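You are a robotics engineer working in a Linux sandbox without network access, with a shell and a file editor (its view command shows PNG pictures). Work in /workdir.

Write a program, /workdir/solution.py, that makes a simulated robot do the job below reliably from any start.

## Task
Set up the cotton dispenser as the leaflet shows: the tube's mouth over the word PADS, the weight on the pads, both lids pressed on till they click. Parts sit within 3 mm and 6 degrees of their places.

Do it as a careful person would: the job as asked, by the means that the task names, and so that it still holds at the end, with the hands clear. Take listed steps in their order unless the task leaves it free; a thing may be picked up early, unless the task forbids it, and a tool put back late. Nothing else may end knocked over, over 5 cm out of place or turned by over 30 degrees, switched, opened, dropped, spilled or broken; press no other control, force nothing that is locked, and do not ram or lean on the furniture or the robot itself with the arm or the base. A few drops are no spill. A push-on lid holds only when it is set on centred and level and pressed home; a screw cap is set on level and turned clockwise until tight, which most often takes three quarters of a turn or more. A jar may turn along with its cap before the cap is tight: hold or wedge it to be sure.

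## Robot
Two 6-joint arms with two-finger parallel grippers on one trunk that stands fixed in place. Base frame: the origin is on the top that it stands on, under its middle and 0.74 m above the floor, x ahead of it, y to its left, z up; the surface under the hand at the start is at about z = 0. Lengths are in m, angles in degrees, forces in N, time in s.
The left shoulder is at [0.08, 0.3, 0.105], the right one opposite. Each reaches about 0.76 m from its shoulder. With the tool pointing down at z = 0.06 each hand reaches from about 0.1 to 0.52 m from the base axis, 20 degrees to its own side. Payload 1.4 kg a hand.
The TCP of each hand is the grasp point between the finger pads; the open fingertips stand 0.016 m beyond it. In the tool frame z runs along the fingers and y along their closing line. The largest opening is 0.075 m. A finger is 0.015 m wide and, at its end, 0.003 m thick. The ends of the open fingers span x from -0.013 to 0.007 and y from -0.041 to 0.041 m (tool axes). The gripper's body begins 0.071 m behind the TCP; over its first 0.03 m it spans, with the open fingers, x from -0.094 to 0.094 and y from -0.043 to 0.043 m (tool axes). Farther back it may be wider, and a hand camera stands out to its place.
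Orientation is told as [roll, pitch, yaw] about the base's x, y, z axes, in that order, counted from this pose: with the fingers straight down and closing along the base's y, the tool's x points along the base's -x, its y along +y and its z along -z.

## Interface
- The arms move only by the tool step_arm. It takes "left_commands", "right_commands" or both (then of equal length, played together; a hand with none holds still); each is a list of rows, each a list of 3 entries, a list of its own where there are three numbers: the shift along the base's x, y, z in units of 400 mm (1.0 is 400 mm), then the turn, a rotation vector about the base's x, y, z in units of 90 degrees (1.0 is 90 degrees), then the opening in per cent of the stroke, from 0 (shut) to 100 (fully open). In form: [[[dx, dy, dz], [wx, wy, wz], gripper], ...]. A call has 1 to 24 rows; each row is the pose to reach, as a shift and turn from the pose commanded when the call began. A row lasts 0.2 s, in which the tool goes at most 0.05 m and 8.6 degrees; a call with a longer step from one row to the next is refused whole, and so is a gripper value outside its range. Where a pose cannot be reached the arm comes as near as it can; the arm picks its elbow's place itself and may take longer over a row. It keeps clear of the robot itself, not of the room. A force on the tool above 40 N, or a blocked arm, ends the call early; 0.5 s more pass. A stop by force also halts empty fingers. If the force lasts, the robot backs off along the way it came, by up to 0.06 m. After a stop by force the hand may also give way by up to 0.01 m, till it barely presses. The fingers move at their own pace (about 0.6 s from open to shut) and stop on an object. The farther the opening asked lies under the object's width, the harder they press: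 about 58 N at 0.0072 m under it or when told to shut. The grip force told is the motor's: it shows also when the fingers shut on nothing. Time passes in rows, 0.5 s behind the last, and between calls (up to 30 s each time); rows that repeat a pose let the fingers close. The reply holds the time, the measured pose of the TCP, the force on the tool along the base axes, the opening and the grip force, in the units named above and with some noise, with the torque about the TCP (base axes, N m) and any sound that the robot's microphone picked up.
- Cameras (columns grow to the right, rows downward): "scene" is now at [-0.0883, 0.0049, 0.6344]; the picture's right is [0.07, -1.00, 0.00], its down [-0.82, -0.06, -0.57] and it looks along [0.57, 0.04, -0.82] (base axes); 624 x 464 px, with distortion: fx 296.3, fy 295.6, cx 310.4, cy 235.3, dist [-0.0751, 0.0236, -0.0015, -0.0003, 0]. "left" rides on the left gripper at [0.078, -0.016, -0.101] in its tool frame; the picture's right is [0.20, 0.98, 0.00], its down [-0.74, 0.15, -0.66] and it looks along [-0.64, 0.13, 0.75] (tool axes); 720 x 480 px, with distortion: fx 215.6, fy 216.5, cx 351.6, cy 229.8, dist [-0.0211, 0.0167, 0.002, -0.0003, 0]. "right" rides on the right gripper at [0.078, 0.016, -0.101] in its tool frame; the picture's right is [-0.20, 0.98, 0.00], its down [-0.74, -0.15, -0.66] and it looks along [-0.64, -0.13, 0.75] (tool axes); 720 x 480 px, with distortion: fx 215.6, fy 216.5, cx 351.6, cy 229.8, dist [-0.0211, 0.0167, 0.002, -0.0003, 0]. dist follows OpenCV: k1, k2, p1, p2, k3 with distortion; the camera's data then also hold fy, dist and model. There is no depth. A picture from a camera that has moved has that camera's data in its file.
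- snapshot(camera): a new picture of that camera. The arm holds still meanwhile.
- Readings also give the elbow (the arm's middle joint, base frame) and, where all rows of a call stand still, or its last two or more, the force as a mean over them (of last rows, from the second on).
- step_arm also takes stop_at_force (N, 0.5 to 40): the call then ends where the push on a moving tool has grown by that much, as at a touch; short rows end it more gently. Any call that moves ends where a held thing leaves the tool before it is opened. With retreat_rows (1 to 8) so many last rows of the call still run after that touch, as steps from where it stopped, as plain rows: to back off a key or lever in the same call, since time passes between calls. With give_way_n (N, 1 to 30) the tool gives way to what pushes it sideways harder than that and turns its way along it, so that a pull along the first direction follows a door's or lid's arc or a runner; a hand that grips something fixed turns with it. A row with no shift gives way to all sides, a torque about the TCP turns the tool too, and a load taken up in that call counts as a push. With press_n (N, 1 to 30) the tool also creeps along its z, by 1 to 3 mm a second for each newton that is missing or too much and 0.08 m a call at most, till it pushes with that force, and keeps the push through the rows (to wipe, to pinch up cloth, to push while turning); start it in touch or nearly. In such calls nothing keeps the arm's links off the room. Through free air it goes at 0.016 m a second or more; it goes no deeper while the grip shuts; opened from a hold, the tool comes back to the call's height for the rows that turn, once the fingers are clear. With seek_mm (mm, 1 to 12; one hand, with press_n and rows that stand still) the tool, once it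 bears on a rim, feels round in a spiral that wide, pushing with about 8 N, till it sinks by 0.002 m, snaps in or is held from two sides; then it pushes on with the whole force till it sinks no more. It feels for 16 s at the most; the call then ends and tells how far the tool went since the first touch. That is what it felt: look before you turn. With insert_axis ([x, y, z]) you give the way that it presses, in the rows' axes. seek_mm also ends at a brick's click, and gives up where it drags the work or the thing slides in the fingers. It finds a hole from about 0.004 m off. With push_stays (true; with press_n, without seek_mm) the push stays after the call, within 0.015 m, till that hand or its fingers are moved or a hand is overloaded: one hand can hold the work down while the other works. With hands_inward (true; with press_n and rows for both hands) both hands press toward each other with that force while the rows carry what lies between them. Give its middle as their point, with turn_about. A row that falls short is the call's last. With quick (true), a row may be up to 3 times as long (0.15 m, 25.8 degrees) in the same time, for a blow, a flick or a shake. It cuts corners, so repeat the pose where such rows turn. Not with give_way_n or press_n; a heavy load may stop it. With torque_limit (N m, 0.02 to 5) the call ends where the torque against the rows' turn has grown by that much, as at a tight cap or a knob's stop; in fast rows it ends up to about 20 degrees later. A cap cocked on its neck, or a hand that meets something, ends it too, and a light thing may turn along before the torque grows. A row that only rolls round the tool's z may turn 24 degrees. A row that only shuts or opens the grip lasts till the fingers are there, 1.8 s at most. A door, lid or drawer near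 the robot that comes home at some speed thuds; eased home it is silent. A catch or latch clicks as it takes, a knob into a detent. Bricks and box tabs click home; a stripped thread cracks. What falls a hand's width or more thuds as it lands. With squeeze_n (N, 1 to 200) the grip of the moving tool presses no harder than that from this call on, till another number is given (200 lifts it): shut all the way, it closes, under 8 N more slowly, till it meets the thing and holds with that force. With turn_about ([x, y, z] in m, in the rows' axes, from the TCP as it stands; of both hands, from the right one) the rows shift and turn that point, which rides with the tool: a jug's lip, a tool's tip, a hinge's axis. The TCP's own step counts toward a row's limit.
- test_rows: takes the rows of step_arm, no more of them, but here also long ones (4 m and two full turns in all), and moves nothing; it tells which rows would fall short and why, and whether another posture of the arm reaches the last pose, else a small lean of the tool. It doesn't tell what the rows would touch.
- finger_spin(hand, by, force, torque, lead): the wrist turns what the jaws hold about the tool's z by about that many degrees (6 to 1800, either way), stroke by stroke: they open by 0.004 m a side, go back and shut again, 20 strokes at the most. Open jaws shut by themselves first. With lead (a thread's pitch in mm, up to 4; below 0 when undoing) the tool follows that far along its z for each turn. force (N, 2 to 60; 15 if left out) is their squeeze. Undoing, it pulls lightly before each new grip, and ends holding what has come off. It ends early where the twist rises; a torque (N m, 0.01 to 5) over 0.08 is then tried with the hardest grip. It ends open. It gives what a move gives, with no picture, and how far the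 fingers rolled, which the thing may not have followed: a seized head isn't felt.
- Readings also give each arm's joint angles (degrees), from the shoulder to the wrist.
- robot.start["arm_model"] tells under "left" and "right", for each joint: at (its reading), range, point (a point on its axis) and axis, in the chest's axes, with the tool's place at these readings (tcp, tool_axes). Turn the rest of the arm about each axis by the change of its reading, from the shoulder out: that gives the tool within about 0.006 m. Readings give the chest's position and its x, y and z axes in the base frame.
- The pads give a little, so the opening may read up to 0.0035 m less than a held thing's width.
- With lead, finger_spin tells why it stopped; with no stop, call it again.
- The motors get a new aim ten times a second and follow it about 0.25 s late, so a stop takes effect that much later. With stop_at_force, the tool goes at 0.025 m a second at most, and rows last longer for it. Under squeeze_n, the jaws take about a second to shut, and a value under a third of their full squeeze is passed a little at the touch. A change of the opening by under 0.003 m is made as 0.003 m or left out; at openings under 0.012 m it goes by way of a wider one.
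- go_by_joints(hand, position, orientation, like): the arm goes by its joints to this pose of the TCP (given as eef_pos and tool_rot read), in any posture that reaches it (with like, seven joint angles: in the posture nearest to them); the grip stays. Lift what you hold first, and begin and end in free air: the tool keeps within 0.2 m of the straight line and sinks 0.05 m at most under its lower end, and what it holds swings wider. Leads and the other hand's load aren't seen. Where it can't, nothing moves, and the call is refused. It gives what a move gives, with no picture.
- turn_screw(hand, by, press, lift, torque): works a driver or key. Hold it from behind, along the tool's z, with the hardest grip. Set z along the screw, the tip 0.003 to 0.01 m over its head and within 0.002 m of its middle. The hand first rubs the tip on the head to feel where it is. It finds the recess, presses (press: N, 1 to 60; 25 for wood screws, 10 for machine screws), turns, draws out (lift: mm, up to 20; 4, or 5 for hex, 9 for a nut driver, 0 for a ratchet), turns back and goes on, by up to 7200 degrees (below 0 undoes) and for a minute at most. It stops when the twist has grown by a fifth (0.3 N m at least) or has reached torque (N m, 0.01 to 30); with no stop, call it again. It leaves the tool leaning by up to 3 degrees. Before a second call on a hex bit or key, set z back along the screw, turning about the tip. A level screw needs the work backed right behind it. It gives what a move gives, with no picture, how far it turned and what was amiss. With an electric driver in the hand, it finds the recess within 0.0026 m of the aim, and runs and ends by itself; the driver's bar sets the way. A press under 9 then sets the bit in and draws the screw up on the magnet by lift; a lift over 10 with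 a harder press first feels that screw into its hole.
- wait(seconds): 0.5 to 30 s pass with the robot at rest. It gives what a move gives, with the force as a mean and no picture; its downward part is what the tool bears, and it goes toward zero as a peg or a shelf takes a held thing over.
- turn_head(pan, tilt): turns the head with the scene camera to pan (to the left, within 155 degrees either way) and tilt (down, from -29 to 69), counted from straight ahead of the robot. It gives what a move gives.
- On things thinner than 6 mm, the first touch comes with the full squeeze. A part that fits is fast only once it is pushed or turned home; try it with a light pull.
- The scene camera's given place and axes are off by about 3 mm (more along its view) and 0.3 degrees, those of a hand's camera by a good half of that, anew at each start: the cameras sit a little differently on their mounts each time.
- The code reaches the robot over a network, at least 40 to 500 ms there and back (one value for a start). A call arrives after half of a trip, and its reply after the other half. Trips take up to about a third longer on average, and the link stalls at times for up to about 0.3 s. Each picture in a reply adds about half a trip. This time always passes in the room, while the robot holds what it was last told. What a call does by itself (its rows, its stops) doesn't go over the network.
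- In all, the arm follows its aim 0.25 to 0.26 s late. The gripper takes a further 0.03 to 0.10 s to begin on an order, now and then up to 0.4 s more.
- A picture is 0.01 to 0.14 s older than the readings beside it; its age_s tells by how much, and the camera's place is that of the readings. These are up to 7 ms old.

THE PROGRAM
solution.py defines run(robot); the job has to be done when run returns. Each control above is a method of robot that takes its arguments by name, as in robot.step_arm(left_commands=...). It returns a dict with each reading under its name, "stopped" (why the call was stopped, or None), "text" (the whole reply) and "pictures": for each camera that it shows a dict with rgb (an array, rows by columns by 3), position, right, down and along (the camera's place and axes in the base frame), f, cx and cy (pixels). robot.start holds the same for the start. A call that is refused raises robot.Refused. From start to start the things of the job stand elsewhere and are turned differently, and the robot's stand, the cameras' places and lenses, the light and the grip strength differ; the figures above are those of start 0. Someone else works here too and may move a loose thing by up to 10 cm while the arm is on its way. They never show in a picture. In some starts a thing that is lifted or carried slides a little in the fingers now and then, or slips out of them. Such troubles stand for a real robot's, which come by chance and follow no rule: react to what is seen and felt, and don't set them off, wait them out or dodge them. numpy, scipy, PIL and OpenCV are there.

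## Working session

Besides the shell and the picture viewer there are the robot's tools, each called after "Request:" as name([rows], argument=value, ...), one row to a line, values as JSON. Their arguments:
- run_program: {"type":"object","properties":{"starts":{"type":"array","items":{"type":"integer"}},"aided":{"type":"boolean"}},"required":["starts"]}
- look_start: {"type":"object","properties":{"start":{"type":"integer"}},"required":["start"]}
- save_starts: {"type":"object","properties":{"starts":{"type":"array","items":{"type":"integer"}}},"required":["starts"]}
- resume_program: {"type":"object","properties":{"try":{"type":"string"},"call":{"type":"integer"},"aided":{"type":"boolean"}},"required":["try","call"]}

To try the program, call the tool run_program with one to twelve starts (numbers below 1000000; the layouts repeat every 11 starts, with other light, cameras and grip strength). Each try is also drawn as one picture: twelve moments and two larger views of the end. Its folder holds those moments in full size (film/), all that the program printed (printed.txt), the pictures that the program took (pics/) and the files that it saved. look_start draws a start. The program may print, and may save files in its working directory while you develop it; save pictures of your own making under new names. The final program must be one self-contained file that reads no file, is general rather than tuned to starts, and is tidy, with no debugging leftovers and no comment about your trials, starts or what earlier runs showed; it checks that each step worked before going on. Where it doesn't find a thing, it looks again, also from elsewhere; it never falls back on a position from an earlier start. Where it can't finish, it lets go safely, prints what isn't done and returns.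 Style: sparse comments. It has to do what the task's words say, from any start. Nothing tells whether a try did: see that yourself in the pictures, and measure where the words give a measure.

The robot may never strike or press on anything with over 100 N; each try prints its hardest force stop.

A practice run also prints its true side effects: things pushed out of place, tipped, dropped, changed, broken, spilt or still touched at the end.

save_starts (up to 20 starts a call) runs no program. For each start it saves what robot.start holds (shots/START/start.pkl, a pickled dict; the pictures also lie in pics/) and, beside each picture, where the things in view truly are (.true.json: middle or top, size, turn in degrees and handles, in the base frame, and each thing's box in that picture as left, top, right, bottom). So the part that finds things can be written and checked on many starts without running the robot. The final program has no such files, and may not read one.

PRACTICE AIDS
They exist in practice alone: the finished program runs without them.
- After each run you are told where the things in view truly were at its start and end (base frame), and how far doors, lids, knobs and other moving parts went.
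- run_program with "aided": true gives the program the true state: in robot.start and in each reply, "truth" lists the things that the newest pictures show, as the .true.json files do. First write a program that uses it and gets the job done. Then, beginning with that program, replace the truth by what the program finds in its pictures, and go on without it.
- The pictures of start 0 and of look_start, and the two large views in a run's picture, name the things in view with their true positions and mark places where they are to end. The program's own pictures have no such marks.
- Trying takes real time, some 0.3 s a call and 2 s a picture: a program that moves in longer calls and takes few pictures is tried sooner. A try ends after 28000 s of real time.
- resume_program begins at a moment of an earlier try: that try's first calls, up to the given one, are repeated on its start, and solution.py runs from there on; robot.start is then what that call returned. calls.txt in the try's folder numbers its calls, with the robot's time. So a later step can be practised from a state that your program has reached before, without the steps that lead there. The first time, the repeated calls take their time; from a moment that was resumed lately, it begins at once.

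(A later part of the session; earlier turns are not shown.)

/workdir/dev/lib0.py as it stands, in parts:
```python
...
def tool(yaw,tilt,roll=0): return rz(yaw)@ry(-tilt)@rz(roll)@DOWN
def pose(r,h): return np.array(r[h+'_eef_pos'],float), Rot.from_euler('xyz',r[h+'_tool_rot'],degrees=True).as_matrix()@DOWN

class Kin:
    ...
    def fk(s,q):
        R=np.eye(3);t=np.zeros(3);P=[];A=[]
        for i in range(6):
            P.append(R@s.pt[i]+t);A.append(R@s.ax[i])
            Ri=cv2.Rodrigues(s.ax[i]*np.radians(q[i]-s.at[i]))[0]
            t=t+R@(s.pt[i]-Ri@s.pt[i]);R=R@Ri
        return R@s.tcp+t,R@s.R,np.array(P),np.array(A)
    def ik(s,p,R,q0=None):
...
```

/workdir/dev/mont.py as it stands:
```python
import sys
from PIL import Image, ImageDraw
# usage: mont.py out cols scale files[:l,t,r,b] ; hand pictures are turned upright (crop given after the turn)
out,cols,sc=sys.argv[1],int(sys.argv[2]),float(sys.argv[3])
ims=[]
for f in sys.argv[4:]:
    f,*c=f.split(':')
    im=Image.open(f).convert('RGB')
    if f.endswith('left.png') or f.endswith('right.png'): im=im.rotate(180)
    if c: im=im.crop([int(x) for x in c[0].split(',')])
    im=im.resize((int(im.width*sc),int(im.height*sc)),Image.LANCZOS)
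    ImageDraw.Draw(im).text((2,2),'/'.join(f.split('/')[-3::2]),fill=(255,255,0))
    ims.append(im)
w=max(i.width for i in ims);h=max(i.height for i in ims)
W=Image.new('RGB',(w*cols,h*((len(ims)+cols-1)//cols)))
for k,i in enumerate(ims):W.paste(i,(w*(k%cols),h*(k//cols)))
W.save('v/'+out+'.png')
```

Request:
run_program(starts=[0], aided=true)

```text
start 0: the program ran to its end; ended at 89 s after 67 calls; force stops 0; side effects: none; picture: runs/004_start0/film.png
truly, at the start (base frame, m): dispenser block middle [0.355, 0.114, 0.014], turned -121.0 degrees; pad tube middle [0.324, 0.285, 0.059], turned -24.0 degrees; cotton pad stack middle [0.234, 0.347, 0.033], turned -112.0 degrees; steel weight middle [0.168, 0.183, 0.012], turned -74.0 degrees; square bud jar middle [0.499, -0.148, 0.044], turned -88.0 degrees; cotton bud sheaf middle [0.426, -0.297, 0.037], turned -82.0 degrees; toner bottle middle [0.511, -0.257, 0.053], turned -64.0 degrees; round bamboo lid middle [0.158, 0.347, 0.014], turned -84.0 degrees; square bamboo lid middle [0.207, -0.197, 0.014], turned -89.0 degrees; wipe drawer middle [0.445, -0.372, 0.015], turned -89.0 degrees; wipe drawer middle [0.29, -0.37, 0.015], turned -92.0 degrees; wipe drawer middle [0.285, -0.46, 0.015], turned -88.0 degrees; dispenser leaflet middle [0.595, 0.116, 0.133], turned -93.0 degrees; green unit frame middle [0.388, -0.555, 0.059], turned -90.0 degrees; drawer unit leaflet middle [0.599, -0.645, 0.133], turned -90.0 degrees
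truly, at the end (base frame, m): dispenser block middle [0.355, 0.114, 0.014], turned -121.0 degrees; pad tube middle [0.324, 0.285, 0.059], turned -24.0 degrees; cotton pad stack middle [0.234, 0.347, 0.033], turned -112.0 degrees; steel weight middle [0.168, 0.183, 0.012], turned -74.0 degrees; square bud jar middle [0.499, -0.148, 0.044], turned -88.0 degrees; cotton bud sheaf middle [0.426, -0.297, 0.037], turned -82.0 degrees; toner bottle middle [0.511, -0.257, 0.053], turned -64.0 degrees; round bamboo lid middle [0.158, 0.347, 0.014], turned -84.0 degrees; square bamboo lid middle [0.207, -0.197, 0.014], turned -89.0 degrees; wipe drawer middle [0.445, -0.372, 0.015], turned -89.0 degrees; wipe drawer middle [0.29, -0.37, 0.015], turned -92.0 degrees; wipe drawer middle [0.285, -0.46, 0.015], turned -88.0 degrees; green unit frame middle [0.388, -0.555, 0.059], turned -90.0 degrees; dispenser leaflet middle [0.595, 0.116, 0.133], turned -93.0 degrees; drawer unit leaflet middle [0.599, -0.645, 0.133], turned -90.0 degrees
': 'steel weight', 'centre': [0.168, 0.183, 0.012], 'size': [0.046, 0.046, 0.023], 'yaw': -74.0, 'tilt': 0, 'foot_top_z': [0.0, 0.023]}, {'name': 'square bud jar', 'centre': [0.499, -0.148, 0.044], 'size': [0.048, 0.048, 0.088], 'yaw': -88.0, 'tilt': 0, 'foot_top_z': [0.0, 0.088]}, {'name': 'cotton bud sheaf', 'centre': [0.426, -0.297, 0.037], 'size': [0.036, 0.036, 0.073], 'yaw': -82.0, 'tilt': 0, 'foot_top_z': [0.0, 0.073]}, {'name': 'toner bottle', 'centre': [0.511, -0.257, 0.053], 'size': [0.038, 0.038, 0.106], 'yaw': -64.0, 'tilt': 0, 'foot_top_z': [0.0, 0.106]}, {'name': 'round bamboo lid', 'centre': [0.158, 0.347, 0.014], 'size': [0.054, 0.054, 0.028], 'yaw': -84.0, 'tilt': 0, 'foot_top_z': [0.0, 0.028]}, {'name': 'square bamboo lid', 'centre':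 [0.207, -0.197, 0.014], 'size': [0.048, 0.048, 0.028], 'yaw': -89.0, 'tilt': 0, 'foot_top_z': [0.0, 0.028]}, {'name': 'wipe drawer', 'centre': [0.445, -0.372, 0.015], 'size': [0.058, 0.12, 0.03], 'yaw': -89.0, 'tilt': 0, 'foot_top_z': [0.0, 0.03]}, {'name': 'wipe drawer', 'centre': [0.29, -0.37, 0.015], 'size': [0.058, 0.12, 0.03], 'yaw': -92.0, 'tilt': 0, 'foot_top_z': [0.0, 0.03]}, {'name': 'wipe drawer', 'centre': [0.285, -0.46, 0.015], 'size': [0.058, 0.12, 0.03], 'yaw': -88.0, 'tilt': 0, 'foot_top_z': [0.0, 0.03]}, {'name': 'green unit frame', 'centre': [0.388, -0.555, 0.059], 'size': [0.068, 0.108, 0.118], 'yaw': -90.0, 'tilt': 0, 'foot_top_z': [0.0, 0.118]}, {'name': 'dispenser leaflet', 'centre': [0.595, 0.116, 0.133], 'size': [0.42, 0.193, 0.265], 'yaw': -93.0, 'tilt': 0, 'foot_top_z': [0.0, 0.265]}, {'name': 'drawer unit leaflet', 'centre': [0.599, -0.645, 0.133], 'size': [0.42, 0.193, 0.265], 'yaw': -90.0, 'tilt': 0, 'foot_top_z': [0.0, 0.265]}], 'pictures': {}}
left hand would fall short: row 1 (row 1: the arm would meet the robot's body; short by 0.057 m and 8.0 degrees; no clear posture reaches the last pose from here; it does with the tool turned by [0.0, 30.0, 0.0] degrees about the base axes)
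every row is in reach
left hand would fall short: row 1 (row 1: the arm would meet the robot's body; short by 0.032 m and 10.0 degrees; no clear posture reaches the last pose from here; it does with the tool turned by [-13.0, 7.0, 0.0] degrees about the base axes)
left hand would fall short: row 1 (row 1: the arm would meet the robot's body; short by 0.049 m and 20.0 degrees; no clear posture reaches the last pose from here; it does with the tool turned by [-21.0, 21.0, 0.0] degrees about the base axes)
```

```bash
cd /workdir; head -c 7600 runs/004_start0/printed.txt
```

```text
go left [0.4   0.292 0.2  ] err mm [-2.4 -1.1 -1.8] deg [-0.9  1.1 -0.1] [5.6, 1.6, 4.5] [1.1, 8.7, 0.0, 78.0, 74.3, 89.5, 1.3] None
go left [0.33 0.13 0.19] err mm [ 0.9 -0.3 -1. ] deg [ 0.5  0.8 -0.9] [5.0, -2.8, 4.4] [32.3, -0.8, 0.0, 91.5, 65.2, 90.6, 1.3] None
arrive 3.8 [ 0.9 -0.3 -1. ] [0.0, -24.1, -30.9] [5.0, -2.8, 4.4] [32.3, -0.8, 0.0, 91.5, 65.2, 90.6, 1.3]
wait 5.1 [ 2.1 -0.2 -1.1] [0.4, -24.6, -30.9] [4.8, -2.2, 4.4] [32.4, -1.0, 0.0, 91.7, 64.7, 91.0, 1.3]
wait 6.5 [ 2.1 -0.2 -1.2] [0.4, -24.6, -30.9] [5.1, -2.2, 4.7] [32.4, -1.0, 0.0, 91.8, 64.7, 91.0, 1.3]
wait 7.8 [ 2.  -0.2 -1.2] [0.4, -24.6, -30.9] [5.6, -2.2, 4.0] [32.4, -1.0, 0.0, 91.8, 64.7, 91.0, 1.3]
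wait 9.2 [ 1.9 -0.2 -1.3] [0.4, -24.6, -30.9] [5.6, -2.5, 3.8] [32.4, -1.1, 0.0, 91.8, 64.7, 91.0, 1.3]
wait 15.0 [ 1.6  0.  -1.6] [0.4, -24.5, -30.9] [5.1, -2.0, 3.5] [32.4, -1.1, 0.0, 91.9, 64.7, 91.0, 1.4]
ax0 1 16.2 [ 1.7 -0.2 -1.6] [0.4, -24.6, -30.9] [3.1, -1.4, 2.3] [32.4, -1.1, 0.0, 92.0, 64.6, 91.0, 1.4]
ax0 1 17.5 [ 1.7 -0.1 -1.6] [0.4, -24.6, -30.9] [3.2, -2.0, 3.0] [32.4, -1.1, 0.0, 92.0, 64.6, 91.0, 1.4]
ax0 1 18.7 [ 2.3  0.6 -1.4] [0.4, -24.6, -30.7] [3.0, -2.1, 2.3] [32.2, -1.1, 0.0, 92.0, 64.6, 91.0, 1.3]
ax0 1 20.0 [ 2.3  0.7 -1.4] [0.4, -24.6, -30.7] [1.9, -1.0, 2.4] [32.2, -1.1, 0.0, 92.0, 64.6, 91.0, 1.3]
ax0 1 21.2 [ 2.5  0.9 -1.5] [0.4, -24.6, -30.7] [1.0, -1.3, 0.7] [32.1, -1.1, 0.0, 92.0, 64.6, 91.0, 1.3]
ax0 1 22.5 [ 2.7  1.1 -1.5] [0.4, -24.6, -30.6] [0.6, -0.9, 1.5] [32.1, -1.1, 0.0, 92.0, 64.5, 91.0, 1.3]
ax0 1 23.7 [ 3.2  1.1 -1.5] [0.4, -24.6, -30.6] [-0.8, -0.5, -0.7] [32.1, -1.1, 0.0, 92.0, 64.5, 91.0, 1.3]
ax0 -1 25.0 [ 3.2  1.1 -1.5] [0.4, -24.6, -30.6] [-0.1, -0.6, 0.6] [32.1, -1.1, 0.0, 92.0, 64.5, 91.0, 1.3]
ax0 -1 26.2 [ 3.2  1.2 -1.5] [0.4, -24.7, -30.6] [0.8, -1.3, 2.2] [32.1, -1.1, 0.0, 92.0, 64.5, 91.0, 1.3]
ax0 -1 27.4 [ 3.   0.9 -1.4] [0.4, -24.7, -30.7] [2.3, -1.9, 2.0] [32.1, -1.1, 0.0, 92.0, 64.5, 91.0, 1.4]
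ax0 -1 28.7 [ 2.8  0.7 -1.4] [0.4, -24.7, -30.7] [2.4, -2.5, 2.8] [32.2, -1.2, 0.0, 92.0, 64.5, 91.0, 1.4]
ax0 -1 29.9 [ 2.   0.3 -1.4] [0.4, -24.7, -30.8] [3.8, -1.6, 2.3] [32.3, -1.2, 0.0, 92.0, 64.5, 91.0, 1.4]
ax0 -1 31.2 [ 2.   0.3 -1.5] [0.4, -24.7, -30.8] [2.7, -1.7, 4.3] [32.3, -1.2, 0.0, 92.1, 64.5, 91.0, 1.4]
ax0 -1 32.4 [ 1.8  0.2 -1.5] [0.4, -24.7, -30.8] [5.4, -2.1, 4.0] [32.3, -1.2, 0.0, 92.1, 64.5, 91.1, 1.4]
ax1 1 33.7 [ 1.8  0.3 -1.6] [0.4, -24.7, -30.8] [4.0, -2.1, 3.0] [32.3, -1.2, 0.0, 92.1, 64.5, 91.1, 1.4]
ax1 1 34.9 [ 1.9  0.6 -1.6] [0.4, -24.7, -30.8] [5.5, -3.0, 3.1] [32.3, -1.2, 0.0, 92.1, 64.5, 91.1, 1.4]
ax1 1 36.2 [ 2.2  0.9 -1.3] [0.4, -24.7, -30.7] [3.9, -3.4, 2.9] [32.2, -1.3, 0.0, 92.2, 64.5, 91.1, 1.4]
ax1 1 37.4 [ 2.   1.9 -0.6] [0.4, -24.9, -30.6] [5.1, -4.3, 5.0] [32.1, -1.5, 0.0, 92.2, 64.4, 91.0, 1.4]
ax1 1 38.7 [1.8 2.2 0.1] [0.4, -25.0, -30.6] [3.9, -3.4, 4.2] [32.1, -1.7, 0.0, 92.3, 64.4, 91.0, 1.3]
ax1 1 39.9 [ 1.8  2.9 -0.2] [0.4, -25.0, -30.5] [3.8, -5.1, 4.3] [31.9, -1.7, 0.0, 92.3, 64.4, 91.0, 1.3]
ax1 1 41.2 [ 1.   3.7 -0.1] [0.4, -25.0, -30.5] [4.7, -4.0, 3.9] [31.9, -1.9, 0.0, 92.6, 64.4, 91.0, 1.3]
ax1 -1 42.4 [ 1.   3.7 -0.2] [0.4, -25.0, -30.5] [4.5, -3.9, 4.9] [31.9, -2.0, 0.0, 92.6, 64.4, 91.0, 1.3]
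ax1 -1 43.7 [ 0.8  3.6 -0.3] [0.4, -24.9, -30.5] [4.9, -3.5, 4.0] [31.9, -2.0, 0.0, 92.6, 64.4, 91.1, 1.3]
ax1 -1 44.9 [ 0.5  3.3 -0.3] [0.4, -24.9, -30.5] [3.8, -2.1, 2.2] [32.0, -2.0, 0.0, 92.6, 64.4, 91.1, 1.4]
ax1 -1 46.2 [ 0.6  3.3 -0.4] [0.4, -24.9, -30.5] [2.7, -0.8, 1.9] [32.0, -2.0, 0.0, 92.6, 64.4, 91.1, 1.4]
ax1 -1 47.4 [ 0.4  2.8 -0.4] [0.4, -24.9, -30.6] [2.6, -1.4, 1.4] [32.1, -2.0, 0.0, 92.6, 64.4, 91.1, 1.4]
ax1 -1 48.7 [ 0.3  2.6 -0.4] [0.4, -24.9, -30.6] [1.3, -1.8, 1.0] [32.2, -2.0, 0.0, 92.7, 64.4, 91.1, 1.4]
ax1 -1 49.9 [ 0.1  2.3 -0.4] [0.4, -24.9, -30.7] [2.2, -0.3, 0.7] [32.2, -2.0, 0.0, 92.7, 64.4, 91.1, 1.4]
ax2 1 51.2 [ 0.1  2.3 -0.3] [0.4, -24.9, -30.7] [-0.5, -0.1, -0.9] [32.2, -2.0, 0.0, 92.6, 64.4, 91.1, 1.4]
ax2 1 52.4 [ 0.1  2.3 -0.3] [0.4, -25.0, -30.7] [0.4, 0.5, -0.2] [32.2, -2.0, 0.0, 92.6, 64.4, 91.1, 1.4]
ax2 1 53.7 [ 0.2  2.3 -0.2] [0.4, -25.0, -30.7] [-0.7, 1.1, -1.8] [32.2, -2.0, 0.0, 92.6, 64.4, 91.1, 1.4]
ax2 1 54.9 [0. 2. 0.] [0.5, -25.0, -30.7] [-0.5, 1.2, -2.1] [32.3, -2.0, 0.0, 92.6, 64.4, 91.1, 1.4]
ax2 1 56.1 [0.1 1.9 0.1] [0.5, -25.0, -30.7] [-1.5, 1.3, -2.4] [32.3, -2.0, 0.0, 92.6, 64.4, 91.1, 1.4]
ax2 1 57.4 [0.1 1.8 0.3] [0.5, -25.0, -30.7] [-1.6, 1.8, -2.9] [32.3, -2.0, 0.0, 92.5, 64.4, 91.1, 1.4]
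ax2 1 58.6 [0.2 1.7 0.5] [0.5, -25.1, -30.7] [-1.3, 1.5, -3.8] [32.3, -2.0, 0.0, 92.5, 64.4, 91.1, 1.4]
ax2 -1 59.9 [0.2 1.8 0.7] [0.5, -25.1, -30.7] [-2.4, 1.7, -4.7] [32.3, -2.0, 0.0, 92.4, 64.4, 91.1, 1.4]
ax2 -1 61.1 [0.3 1.8 0.9] [0.5, -25.1, -30.7] [-0.9, 0.7, -2.3] [32.3, -2.0, 0.0, 92.4, 64.4, 91.1, 1.4]
ax2 -1 62.4 [0.3 1.6 1. ] [0.5, -25.2, -30.7] [-0.6, 1.3, -2.2] [32.3, -2.0, 0.0, 92.4, 64.4, 91.1, 1.4]
ax2 -1 63.6 [0.4 1.6 1. ] [0.5, -25.2, -30.7] [-0.2, 0.5, -1.1] [32.3, -2.0, 0.0, 92.4, 64.4, 91.1, 1.4]
ax2 -1 64.9 [0.4 1.6 1.1] [0.5, -25.2, -30.7] [1.3, -0.9, 0.9] [32.3, -2.0, 0.0, 92.4, 64.4, 91.1, 1.4]
ax2 -1 66.1 [0.4 1.5 1.1] [0.5, -25.2, -30.7] [0.7, 0.6, 0.0] [32.3, -2.0, 0.0, 92.4, 64.4, 91.1, 1.4]
ax2 -1 67.3 [0.4 1.6 1. ] [0.5, -25.2, -30.7] [2.4, -0.6, 1.8] [32.3, -2.0, 0.0, 92.4, 64.4, 91.1, 1.4]
wait 70.2 [0.3 1.6 0.9] [0.5, -25.2, -30.7] [2.6, -1.5, 1.6] [32.3, -2.0, 0.0, 92.5, 64.4, 91.1, 1.4]
[0.01, 0, 0] 71.7 [ 2.1  2.2 -1.8] [0.5, -24.7, -30.5] [-5.6, 2.1, -3.9] [32.0, -1.4, 0.0, 92.4, 64.4, 91.1, 1.4]
 hold 73.1 [ 2.3  2.3 -1.6] [0.5, -24.7, -30.5] [-5.5, 2.2, -4.4] [32.0, -1.4, 0.0, 92.3, 64.4, 91.1, 1.4]
[-0.01, 0, 0] 74.5 [ 1.4  1.  -1.2] [0.5, -24.8, -30.7] [4.1, -2.1, 2.8] [32.3, -1.5, 0.0, 92.4, 64.4, 91.2, 1.5]
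 hold 76.0 [ 1.4  1.1 -1.2] [0.5, -24.8, -30.7] [4.6, -1.7, 2.5] [32.3, -1.5, 0.0, 92.4, 64.3, 91.2, 1.5]
[0, 0.01, 0] 77.4 [ 2.2  7.5 -0.1] [0.4, -25.1, -29.8] [4.2, -4.7, 3.7] [31.2, -2.3, 0.0, 92.9, 64.3, 91.1, 1.3]
 hold 78.9 [ 2.1  7.6 -0.2] [0.5, -25.1, -29.7] [3.7, -5.0, 4.3] [31.2, -2.3, 0.0, 93.0, 64.3, 91.1, 1.3]
[0, -0.01, 0] 80.3 [ 0.2  4.4 -0.1] [0.5, -25.1, -30.3] [1.2, 1.1, 0.7] [31.9, -2.3, 0.0, 92.9, 64.3, 91.2, 1.5]
 hold 81.8 [ 0.2  4.3 -0.2] [0.5, -25.1, -30.4] [0.2, 1.2, 0.3] [32.0, -2.3, 0.0, 92.9, 64.3, 91.2, 1.5]
[0, 0, 0.01] 83.2 [2.8 2.5 7.2] [0.5, -26.2, -30.4] [-2.2, 3.7, -5.6] [32.0, -2.3, 0.0, 91.5, 64.6, 91.2, 1.4]
 hold 84.7 [2.8 2.4 7.4] [0.5, -26.2, -30.4] [-2.4, 4.3, -5.0] [32.0, -2.3, 0.0, 91.4, 64.6, 91.2, 1.4]
[0, 0, -0.01] 86.1 [1.5 2.8 4.5] [0.5, -25.8, -30.4] [2.8, -0.4, 4.3] [32.0, -2.3, 0.0, 92.0, 64.5, 91.2, 1.5]
 hold 87.5 [1.4 2.8 4.3] [0.5, -25.7, -30.4] [3.1, -0.2, 3.8] [32.0, -2.3, 0.0, 92.0, 64.5, 91.2, 1.5]
{'stopped': None, 'text': 'left hand would fall short: row 1 (row 1: joint 4 at its end (1 is at the shoulder); short by 0.106 m and 0.0 degrees; no clear posture reaches the last pose from here; it does with the tool turned by [-15.0, -26.0, 0.0] degrees about the base axes)', 'left hand would fall short': 'row 1 (row 1: joint 4 at its end (1 is at the shoulder); short by 0.106 m and 0.0 degrees; no clear posture reaches the last pose from here; it does with the tool turned by [-15.0, -26.0, 0.0] degrees about the base axes)', 'truth': [{'name': 'dispenser block', 'centre': [0.355, 0.114, 0.014], 'size': [0.204, 0.092, 0.028], 'yaw': -121.0, 'tilt': 0, 'foot_top_z': [0.0, 0.028]}, {'name': 'pad tube', 'centre': [0.324, 0.285, 0.059], 'size': [0.054, 0.054, 0.118], 'yaw': -24.0, 'tilt': 0, 'foot_top_z': [0.0, 0.118]},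 {'name': 'cotton pad 
```

```bash
cd /workdir; cat > dev/a1.py <<'E'
import sys;sys.path.insert(0,'dev')
from lib0 import *
np.set_printoptions(precision=2,suppress=True,linewidth=150)
d=pickle.load(open('shots/0/start.pkl','rb'))
k=Kin(d['arm_model']['left'],np.array(d['chest position']))
L=pickle.load(open('runs/004_start0/log.pkl','rb'))
p,R=pose(d,'left')
cp,cR=p.copy(),R.copy()
tg=[(np.array([0.40,0.292,0.20]),tool(0,20)),(np.array([0.33,0.13,0.19]),tool(-30,25))]
steps=[]
for ax in range(3):
    for sg in (1,-1):
        for _ in range(7):
            e=np.zeros(3);e[ax]=sg*.001;steps.append(e)
for e in ([.01,0,0],[-.01,0,0],[0,.01,0],[0,-.01,0],[0,0,.01],[0,0,-.01]): steps+=[np.array(e),np.zeros(3)]
prev=d;X=[];Y=[]
for i,(t,r) in enumerate(L):
    if i<2:
        p,R=pose(prev,'left');cp=cp+tg[i][0]-p;cR=tg[i][1]@R.T@cR
    else: cp=cp+steps[i-2]
    prev=r
    qc=k.ik(cp,cR)[0];q=k.ik(*pose(r,'left'))[0]
    p1,R1,P,A=k.fk(q)
    tau=-(np.cross(A,p1-P)@r['left_force']+A@r['left_wrist_torque'])
    X.append(qc-q);Y.append(tau)
    if i%3==0 or i>43:print(i,qc-q,tau,q-np.array(r['left_joint angles'])[[0,1,3,4,5,6]])
X=np.array(X);Y=np.array(Y)
for j in range(6):
    c=np.polyfit(np.radians(X[2:,j]),Y[2:,j],1);print(j,c,np.std(Y[2:,j]-np.polyval(c,np.radians(X[2:,j]))))
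E
python3 dev/a1.py; P=runs/003_start0/pics; python3 dev/mont.py a 3 3 $P/041_left.png:30,150,230,370 $P/011_left.png:480,280,680,480 $P/022_right.png:280,220,480,400 $P/044_scene.png:140,200,340,330 $P/026_right.png:290,200,490,380 $P/031_right.png:280,280,480,420
```

```text
0 [ 0.26 -0.42  0.23 -0.89  0.95  0.05] [ 0.51  0.82  2.09  1.42 -0.17  0.11] [ 0.03  0.04  0.01  0.04  0.03 -0.04]
3 [-0.08 -0.86  0.43 -1.03  0.83  0.51] [-0.09  0.46  1.48  0.95  0.06  0.07] [-0.02 -0.08  0.07 -0.06  0.02 -0.05]
6 [-0.17 -0.35 -0.04 -1.08  0.7   0.26] [-0.23 -0.04  0.37  0.29  0.15 -0.  ] [ 0.05 -0.04  0.01 -0.04  0.    0.02]
9 [-0.17 -0.28 -0.11 -1.09  0.65  0.16] [-0.23  0.01  0.07 -0.06  0.17 -0.  ] [-0.04  0.06 -0.1   0.06  0.01  0.03]
12 [ 0.04 -0.71  0.3  -0.97  0.79  0.44] [-0.34  0.47  1.37  0.87  0.22 -0.01] [-0.04  0.05  0.02 -0.04  0.01 -0.08]
15 [ 0.18 -1.12  0.67 -0.91  0.9   0.66] [ 0.27  0.66  2.18  1.52 -0.1   0.09] [ 0.03 -0.08  0.07 -0.06 -0.06 -0.  ]
18 [-0.18 -1.47  1.05 -0.96  0.69  0.25] [-0.35  0.38  1.75  1.32  0.21  0.01] [-0.01  0.02 -0.08 -0.01 -0.08 -0.05]
21 [-0.42 -1.28  1.04 -0.85  0.49 -0.15] [-0.75  0.73  2.33  1.61  0.4  -0.12] [ 0.02 -0.11  0.15 -0.02 -0.   -0.01]
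24 [-0.24 -1.    0.77 -0.96  0.57  0.02] [-0.16  0.64  2.26  1.62  0.1  -0.01] [ 0.    0.02  0.02  0.09 -0.11 -0.03]
27 [ 0.11 -0.66  0.43 -0.94  0.77  0.42] [-0.03  0.12  0.91  0.74  0.04  0.07] [-0.03  0.03  0.03  0.07 -0.08 -0.07]
30 [ 0.34 -0.39 -0.04 -0.73  0.92  0.72] [-0.17 -0.3  -0.4  -0.2   0.12  0.02] [-0.02  0.04  0.    0.09 -0.08 -0.06]
33 [ 0.22 -0.17 -0.91  0.01  0.76  0.61] [ 0.12 -0.53 -0.83 -0.37 -0.04  0.13] [-0.   -0.02  0.01  0.04  0.07  0.05]
36 [ 0.19 -0.   -1.68  0.72  0.75  0.58] [ 0.09 -0.94 -1.48 -0.66 -0.01  0.1 ] [ 0.03 -0.02  0.02  0.04  0.09  0.07]
39 [ 0.18 -0.13 -0.76  0.03  0.74  0.58] [ 0.18 -0.56 -0.9  -0.43 -0.05  0.08] [ 0.04 -0.06  0.07  0.03  0.1   0.08]
42 [ 0.17 -0.32  0.15 -0.69  0.74  0.57] [ 0.17 -0.09 -0.02 -0.   -0.06  0.12] [ 0.04 -0.03  0.01  0.05  0.1   0.09]
44 [-0.58  0.89 -1.35 -0.93  0.33 -0.3 ] [-0.38 -0.79 -2.37 -1.73  0.21 -0.04] [ 0.06 -0.07  0.02 -0.02  0.05  0.02]
45 [-0.55  0.85 -1.27 -0.98  0.34 -0.26] [-0.3  -0.91 -2.48 -1.73  0.23 -0.08] [ 0.02 -0.03  0.04  0.02  0.03 -0.02]
46 [ 0.2  -0.88  0.48 -0.87  0.76  0.59] [0.06 0.35 1.58 1.15 0.01 0.05] [ 0.01 -0.02 -0.04 -0.   -0.02 -0.04]
47 [ 0.22 -0.87  0.47 -0.87  0.77  0.61] [ 0.22  0.22  1.5   1.16 -0.09  0.11] [-0.   -0.04 -0.03  0.1  -0.03 -0.05]
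48 [-0.37 -1.2   0.96 -0.76  0.2  -0.73] [-0.52  0.49  2.12  1.56  0.32 -0.18] [-0.03 -0.04  0.06  0.   -0.12 -0.06]
49 [-0.43 -1.17  0.9  -0.74  0.03 -0.87] [-0.69  0.72  2.28  1.56  0.43 -0.2 ] [ 0.03 -0.07  0.02 -0.02  0.05  0.09]
50 [ 0.6  -0.04 -0.14 -0.78  0.75  0.59] [ 0.41  0.06  0.19  0.04 -0.17  0.13] [ 0.01 -0.06  0.08  0.01 -0.02 -0.04]
51 [ 0.6  -0.05 -0.16 -0.76  0.79  0.68] [ 0.28  0.05 -0.07 -0.17 -0.12  0.11] [-0.08 -0.05  0.1  -0.02 -0.06 -0.12]
52 [ 0.55  0.47 -1.57  1.23  0.75  0.65] [ 0.56 -1.24 -2.31 -1.19 -0.28  0.16] [-0.03 -0.02  0.03  0.03 -0.01  0.01]
53 [ 0.53  0.45 -1.5   1.18  0.74  0.63] [ 0.67 -0.99 -2.18 -1.23 -0.31  0.18] [-0.02  0.    0.06  0.07 -0.    0.02]
54 [ 0.47 -0.04  0.75 -0.98  0.72  0.57] [ 0.27  0.94  1.66  0.77 -0.12  0.11] [ 0.05 -0.06  0.09  0.    0.02 -0.02]
55 [ 0.46 -0.11  0.79 -1.05  0.72  0.56] [ 0.39  0.81  1.57  0.81 -0.2   0.12] [ 0.06  0.01  0.05  0.08  0.02 -0.01]
0 [44.01 -0.07] 0.15930416629923397
1 [-45.04  -0.31] 0.3596501729044043
2 [97.7  0.5] 0.37362689471603777
3 [-54.31  -0.19] 0.7156651247286233
4 [-31.49   0.44] 0.11631167893107978
5 [10.84 -0.03] 0.03832466416883725
```

View /workdir/v/a.png

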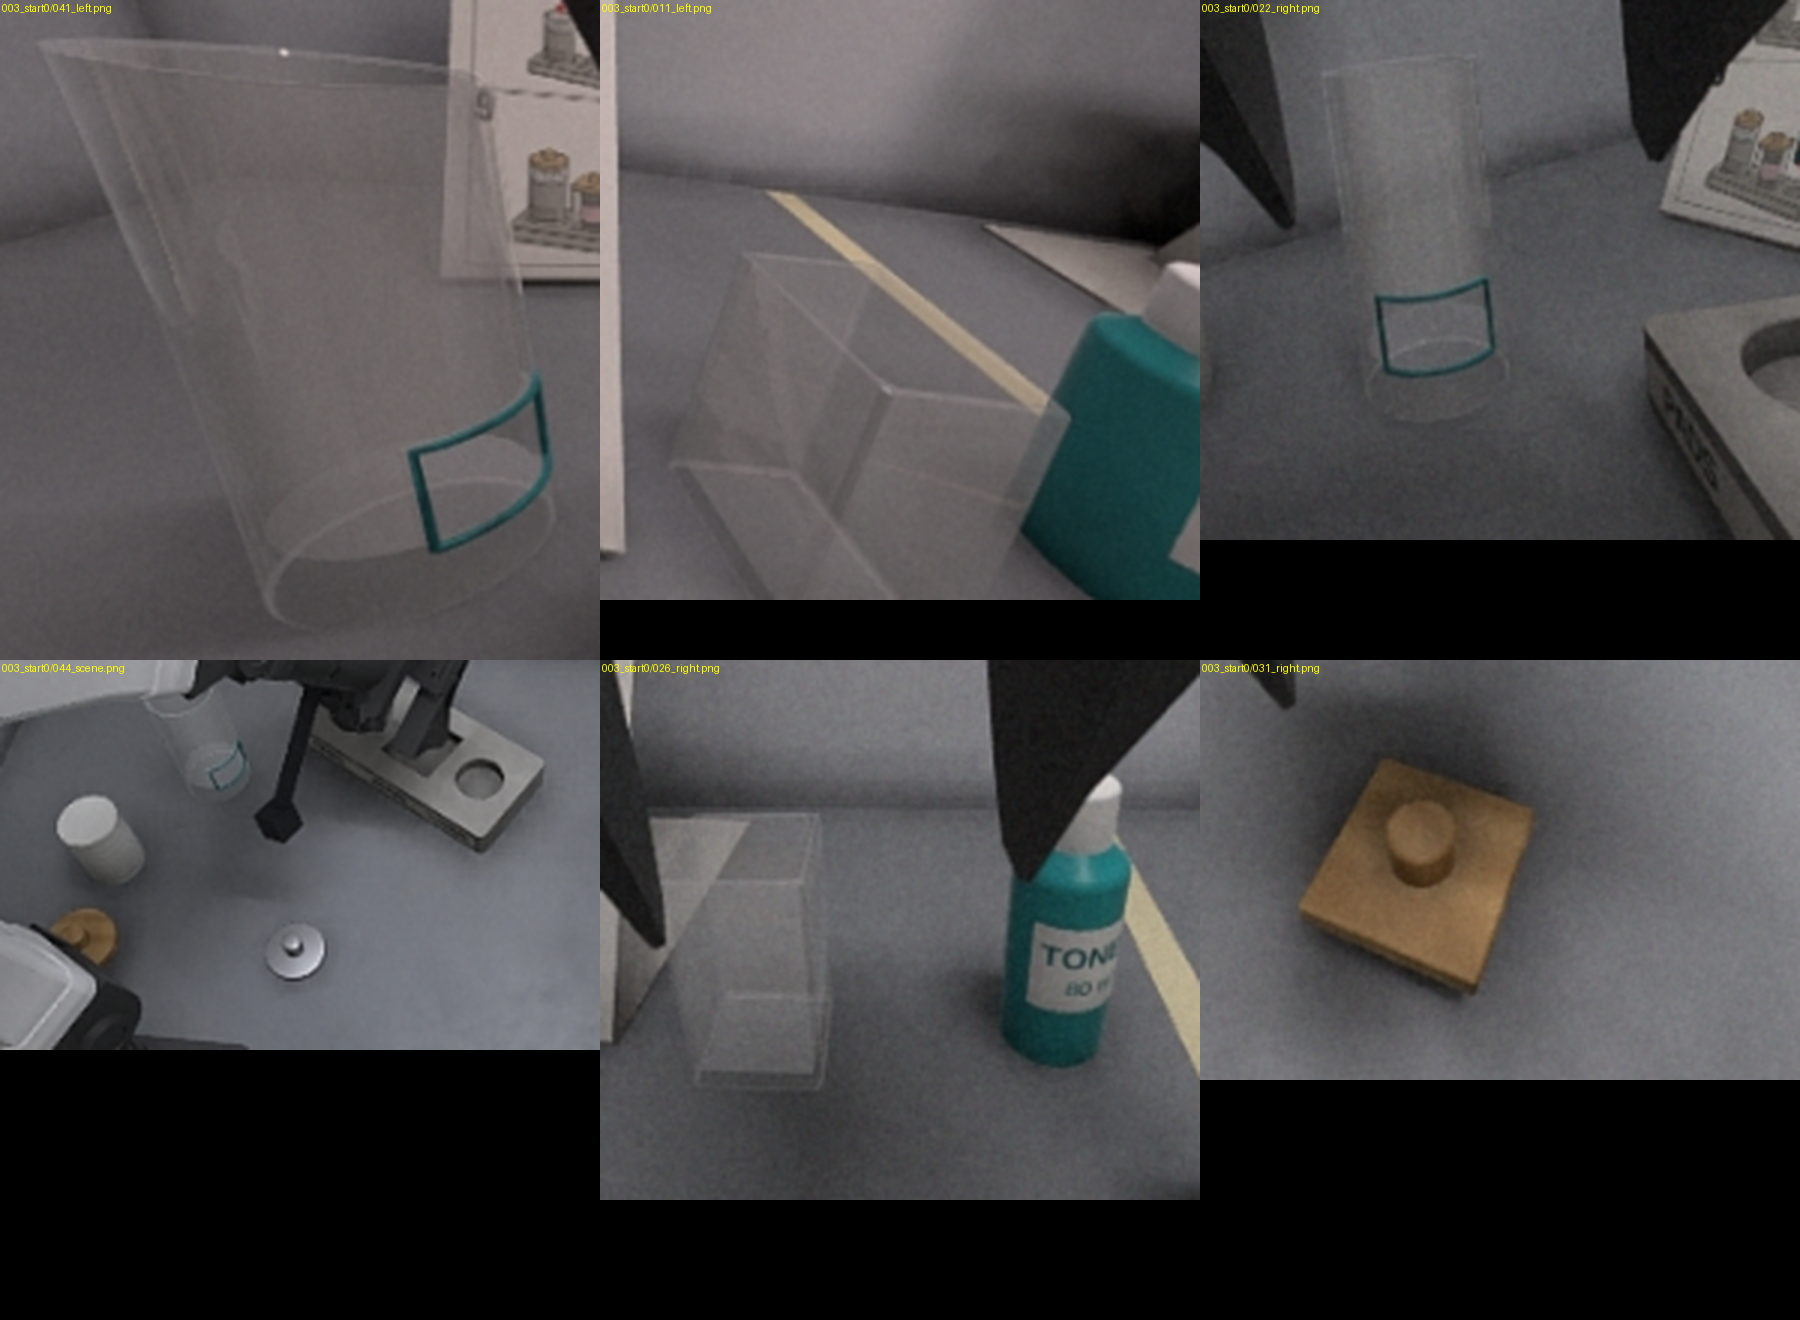

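```bash
cd /workdir; cat >> dev/a1.py <<'E'
F=np.array([r['left_force']+r['left_wrist_torque'] for t,r in L])[2:]
Xr=np.radians(X[2:])
Jv=np.cross(A,p1-P)
for w in (0,0.01,0.03,0.1,0.3,1):
    best=None
    M=np.linalg.pinv(np.c_[Jv,A*w],rcond=1e-9)[:3] if w else np.linalg.pinv(Jv)
    D=np.stack([-(Xr[:,j,None]*M[:,j]).ravel() for j in range(6)]+[np.tile(np.eye(3)[c],len(Xr)) for c in range(3)],1)
    c=np.linalg.lstsq(D,F[:,:3].ravel(),rcond=None)[0];print(w,c,np.std(D@c-F[:,:3].ravel()))
    if w: break
M=np.linalg.pinv(Jv[:3])
D=np.stack([-(Xr[:,j,None]*M[:,j]).ravel() for j in range(3)]+[np.tile(np.eye(3)[c],len(Xr)) for c in range(3)],1)
c=np.linalg.lstsq(D,F[:,:3].ravel(),rcond=None)[0];print('3',c,np.std(D@c-F[:,:3].ravel()))
for lam in (0.01,0.02,0.03,0.05,.1):
    J=np.c_[Jv,A].T
    M=np.linalg.solve(J@J.T+lam**2*np.eye(6),J)
    sc=np.array([1,1,1,20,20,20])
    D=np.stack([-(Xr[:,j,None]*M[:,j]*sc).ravel() for j in range(6)]+[np.tile(np.eye(6)[c],len(Xr)) for c in range(6)],1)
    c=np.linalg.lstsq(D,(F*sc).ravel(),rcond=None)[0];print('lam',lam,c,np.std((D@c-(F*sc).ravel()).reshape(-1,6),axis=0))
print(np.c_[F,X[2:]][-12:])
for h in ('left','right'):
    k=Kin(d['arm_model'][h],np.array(d['chest position']))
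    np.set_printoptions(precision=4)
    print(k.fk([0,0,90,90,90,0]))
E
python3 dev/a1.py | tail -52
```

```text
0 [44.01 -0.07] 0.15930416629923397
1 [-45.04  -0.31] 0.3596501729044043
2 [97.7  0.5] 0.37362689471603777
3 [-54.31  -0.19] 0.7156651247286233
4 [-31.49   0.44] 0.11631167893107978
5 [10.84 -0.03] 0.03832466416883725
0 [ 32.56  31.74 172.15  21.11 139.65 433.94   2.2    0.11   1.34] 0.7446684927139806
0.01 [ 23.58  46.83  32.08   6.52 -98.14  40.65   0.71   0.77   0.2 ] 0.6720293057774364
3 [ 49.33 -25.51  80.3    2.07  -1.35   0.44] 1.2086484249964229
lam 0.01 [ 5.4  -6.95  9.2  -1.51 -5.27  7.1   1.71 -1.06  1.09 -0.46  3.44 -0.83] [2.46 1.92 2.33 0.74 1.2  0.42]
lam 0.02 [ 5.49 -7.19  9.54 -1.62 -5.27  7.13  1.72 -1.07  1.1  -0.44  3.48 -0.82] [2.46 1.92 2.32 0.74 1.21 0.42]
lam 0.03 [ 5.65 -7.59 10.12 -1.8  -5.27  7.19  1.72 -1.07  1.1  -0.4   3.54 -0.82] [2.46 1.92 2.31 0.74 1.23 0.42]
lam 0.05 [ 6.15 -8.91 12.12 -2.4  -5.28  7.39  1.74 -1.09  1.11 -0.27  3.74 -0.8 ] [2.45 1.91 2.26 0.76 1.28 0.42]
lam 0.1 [  8.64 -15.53  24.49  -5.44  -5.23   8.39   1.8   -1.14   1.15   0.26   4.57  -0.69] [2.35 1.84 1.98 0.82 1.49 0.41]
[[-5.6   2.1  -3.9   0.05  0.1  -0.01 -0.58  0.89 -1.35 -0.93  0.33 -0.3 ]
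 [-5.5   2.2  -4.4  -0.01  0.1   0.02 -0.55  0.85 -1.27 -0.98  0.34 -0.26]
 [ 4.1  -2.1   2.8   0.01  0.12 -0.06  0.2  -0.88  0.48 -0.87  0.76  0.59]
 [ 4.6  -1.7   2.5   0.03  0.13 -0.1   0.22 -0.87  0.47 -0.87  0.77  0.61]
 [ 4.2  -4.7   3.7   0.    0.11  0.08 -0.37 -1.2   0.96 -0.76  0.2  -0.73]
 [ 3.7  -5.    4.3  -0.03  0.1   0.07 -0.43 -1.17  0.9  -0.74  0.03 -0.87]
 [ 1.2   1.1   0.7   0.01  0.12 -0.09  0.6  -0.04 -0.14 -0.78  0.75  0.59]
 [ 0.2   1.2   0.3   0.01  0.09 -0.08  0.6  -0.05 -0.16 -0.76  0.79  0.68]
 [-2.2   3.7  -5.6  -0.05 -0.07 -0.08  0.55  0.47 -1.57  1.23  0.75  0.65]
 [-2.4   4.3  -5.   -0.09 -0.08 -0.1   0.53  0.45 -1.5   1.18  0.74  0.63]
 [ 2.8  -0.4   4.3   0.03  0.12 -0.09  0.47 -0.04  0.75 -0.98  0.72  0.57]
 [ 3.1  -0.2   3.8   0.02  0.08 -0.07  0.46 -0.11  0.79 -1.05  0.72  0.56]]
(array([0.2811, 0.2999, 0.1888]), array([[-1.    ,  0.    ,  0.0002],
       [-0.    ,  1.    , -0.    ],
       [-0.0002, -0.    , -1.    ]]), array([[0.0601, 0.2999, 0.0641],
       [0.0801, 0.2998, 0.105 ],
       [0.0801, 0.2999, 0.3691],
       [0.325 , 0.2999, 0.429 ],
       [0.3645, 0.2999, 0.3551],
       [0.3251, 0.2999, 0.3197]]), array([[ 0.    ,  0.    , -1.    ],
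       [-0.    ,  1.    ,  0.    ],
       [-0.    ,  1.    , -0.    ],
       [-0.    ,  1.    , -0.    ],
       [ 1.    ,  0.    ,  0.0002],
       [-0.0002,  0.    ,  1.    ]]))
(array([ 0.2811, -0.3001,  0.1887]), array([[-1.    ,  0.0001,  0.0001],
       [ 0.    ,  1.    ,  0.0001],
       [ 0.    ,  0.0001, -1.    ]]), array([[ 0.0601, -0.3001,  0.0641],
       [ 0.0801, -0.3001,  0.105 ],
       [ 0.0801, -0.3   ,  0.369 ],
       [ 0.3251, -0.3001,  0.429 ],
       [ 0.3646, -0.3001,  0.3551],
       [ 0.3251, -0.3001,  0.3197]]), array([[ 0.    ,  0.    ,  1.    ],
       [ 0.    ,  1.    ,  0.    ],
       [ 0.    ,  1.    , -0.    ],
       [ 0.    ,  1.    , -0.    ],
       [-1.    ,  0.    , -0.    ],
       [ 0.0001,  0.0001, -1.    ]]))
```

```bash
cd /workdir; cat > dev/lib1.py <<'E'
import numpy as np, cv2, pickle
from scipy.spatial.transform import Rotation as Rot
np.set_printoptions(precision=2,suppress=True,linewidth=170)
def rv(v): return cv2.Rodrigues(np.asarray(v,float))[0]
def rz(a): return rv([0,0,np.radians(a)])
def ry(a): return rv([0,np.radians(a),0])
def rx(a): return rv([np.radians(a),0,0])
def logr(R): return Rot.from_matrix(R).as_rotvec()
DOWN=np.diag([-1.,1,-1])
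def tool(yaw,tilt,roll=0): return rz(yaw)@ry(-tilt)@rz(roll)@DOWN
def pose(r,h): return np.array(r[h+'_eef_pos'],float), Rot.from_euler('xyz',r[h+'_tool_rot'],degrees=True).as_matrix()@DOWN
K6=[0,1,3,4,5,6]
class Kin:
    def __init__(s,h):
        g=1 if h=='left' else -1
        s.at=np.array([0,0,90,90,90,0.]); s.rng=np.array([[-148,173],[-88,118],[2,175],[-88,88],[2,178],[-118,118.]])
        s.pt=np.array([[.06,0,.064],[.08,0,.105],[.08,0,.369],[.325,0,.429],[.3645,0,.3551],[.325,0,.3197]])+[0,.3*g,0]
        s.ax=np.array([[0,0,-g],[0,1,0],[0,1,0],[0,1,0],[g,0,0],[0,0,g]],float)
        s.tcp=np.array([.281,.3*g,.1888]); s.R=DOWN
    def fk(s,q):
        R=np.eye(3);t=np.zeros(3);P=[];A=[]
        for i in range(6):
            P.append(R@s.pt[i]+t);A.append(R@s.ax[i])
            Ri=cv2.Rodrigues(s.ax[i]*np.radians(q[i]-s.at[i]))[0]
            t=t+R@(s.pt[i]-Ri@s.pt[i]);R=R@Ri
        return R@s.tcp+t,R@s.R,np.array(P),np.array(A)
    def ik(s,p,R,q0=None):
        q=np.array([0,0,90,60,90,0] if q0 is None else q0,float)
        for it in range(60):
            p1,R1,P,A=s.fk(q)
            e=np.r_[p-p1,0.2*logr(R@R1.T)]
            if np.linalg.norm(e)<1e-6: break
            J=np.vstack([np.cross(A,p1-P).T,0.2*A.T])
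            d=np.degrees(np.linalg.solve(J.T@J+1e-5*np.eye(6),J.T@e))
            q+=d*min(1,20/np.abs(d).max())
        m=min((q-s.rng[:,0]).min(),(s.rng[:,1]-q).min())
        return q,(m if np.linalg.norm(e)<1e-3 else -99)
class Bot:
    def __init__(s,robot):
        s.r=robot;s.last=robot.start;s.grip={'left':100,'right':100};s.log=[];s.n=0
        s.kin={h:Kin(h) for h in s.grip}
        s.cmd={h:pose(s.last,h) for h in s.grip}
    def q(s,h): return s.kin[h].ik(*pose(s.last,h),np.array(s.last[h+'_joint angles'])[K6])[0]
    def qc(s,h): return s.kin[h].ik(*s.cmd[h],np.array(s.last[h+'_joint angles'])[K6])[0]
    def play(s,h,poses,grip=None,**kw):
        if grip is not None:s.grip[h]=grip
        for i in range(0,len(poses),24):
            p0,R0=s.cmd[h];ch=poses[i:i+24]
            rows=[[list((p-p0)/0.4),list(logr(R@R0.T)/(np.pi/2)),s.grip[h]] for p,R in ch]
            s.last=s.r.step_arm(**{h+'_commands':rows},**kw);s.cmd[h]=ch[-1]
            s.log.append(('step',s.last,dict(s.cmd)))
            if s.last['stopped']: print('STOP',s.last['stopped']);break
        return s.last
    def playq(s,h,qs,**kw): return s.play(h,[s.kin[h].fk(q)[:2] for q in qs],**kw)
    def goq(s,h,q,hold=2,**kw):
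        q0=s.qc(h);n=int(np.abs(q-q0).max()/3.5)+1
        while True:
            ps=[s.kin[h].fk(q0+(q-q0)*k/n)[:2] for k in range(n+1)]
            if all(np.linalg.norm(a[0]-b[0])<.045 and np.linalg.norm(logr(a[1]@b[1].T))<.14 for a,b in zip(ps,ps[1:])):break
            n+=1
        return s.play(h,ps[1:]+[ps[-1]]*hold,**kw)
    def go(s,h,p,R=None,step=0.035,hold=2,**kw):
        p0,R0=s.cmd[h];R=R0 if R is None else R;p=np.array(p,float);w=logr(R@R0.T)
        if s.kin[h].ik(p,R)[1]<1: print('unreachable',h,p);return
        n=int(max(np.linalg.norm(p-p0)/step,np.linalg.norm(w)/.12))+1
        ps=[(p0+(p-p0)*k/n,rv(w*k/n)@R0) for k in range(1,n+1)]
        return s.play(h,ps+[ps[-1]]*hold,**kw)
    def jgo(s,h,p,R,**kw):
        q,m=s.kin[h].ik(np.array(p,float),R)
        if m<2: print('unreachable',h,p,m);return
        return s.goq(h,q,**kw)
    def snap(s,c,tag=''):
        r=s.r.snapshot(camera=c)
        s.log.append(('snap '+c+' '+tag,r,dict(s.cmd)))
        return r
    def save(s): pickle.dump(s.log,open('log.pkl','wb'))
E
cat > dev/e3.py <<'E'

def run(robot):
    b=Bot(robot)
    try:
      for h,g in(('left',1),('right',-1)):
        b.go(h,[0.40,0.292*g,0.22],tool(0,25))
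        for p,R in (([0.3,0.2*g,0.22],tool(-20*g,28)),([0.38,-0.15*g,0.2],tool(-55*g,50))):
            b.jgo(h,p,R);q0=b.qc(h);print(h,'q',q0)
            for sg in (1,-1,1,-1):
                s=sg*np.array([1,1,-1,1,1,1])
                b.goq(h,q0+3*s,hold=0);l=b.qc(h)-b.q(h)
                b.playq(h,[q0+3*s]*2);print(sg,l,b.qc(h)-b.q(h),b.last[h+'_force'],b.last[h+'_wrist_torque'])
            for amp,rep in ((2,1),(1.6,2)):
              for sg in (1,-1):
                s=sg*np.array([1,1,-1,1,1,1])
                b.goq(h,q0+3*s,hold=0)
                n=22//rep
                b.playq(h,[q0+amp*(1-k/n)*(-1)**k*np.array([.5,1,-1,.8,.8,.8]) for k in range(n) for _ in range(rep)]+[q0])
                print('dither',amp,rep,sg,b.qc(h)-b.q(h),(pose(b.last,h)[0]-p)*1000)
        b.jgo(h,[0.35,0.35*g,0.22],tool(0,25))
    finally:
        b.save()
E
cat dev/lib1.py dev/e3.py > solution.py
```

```text
(no output)
```

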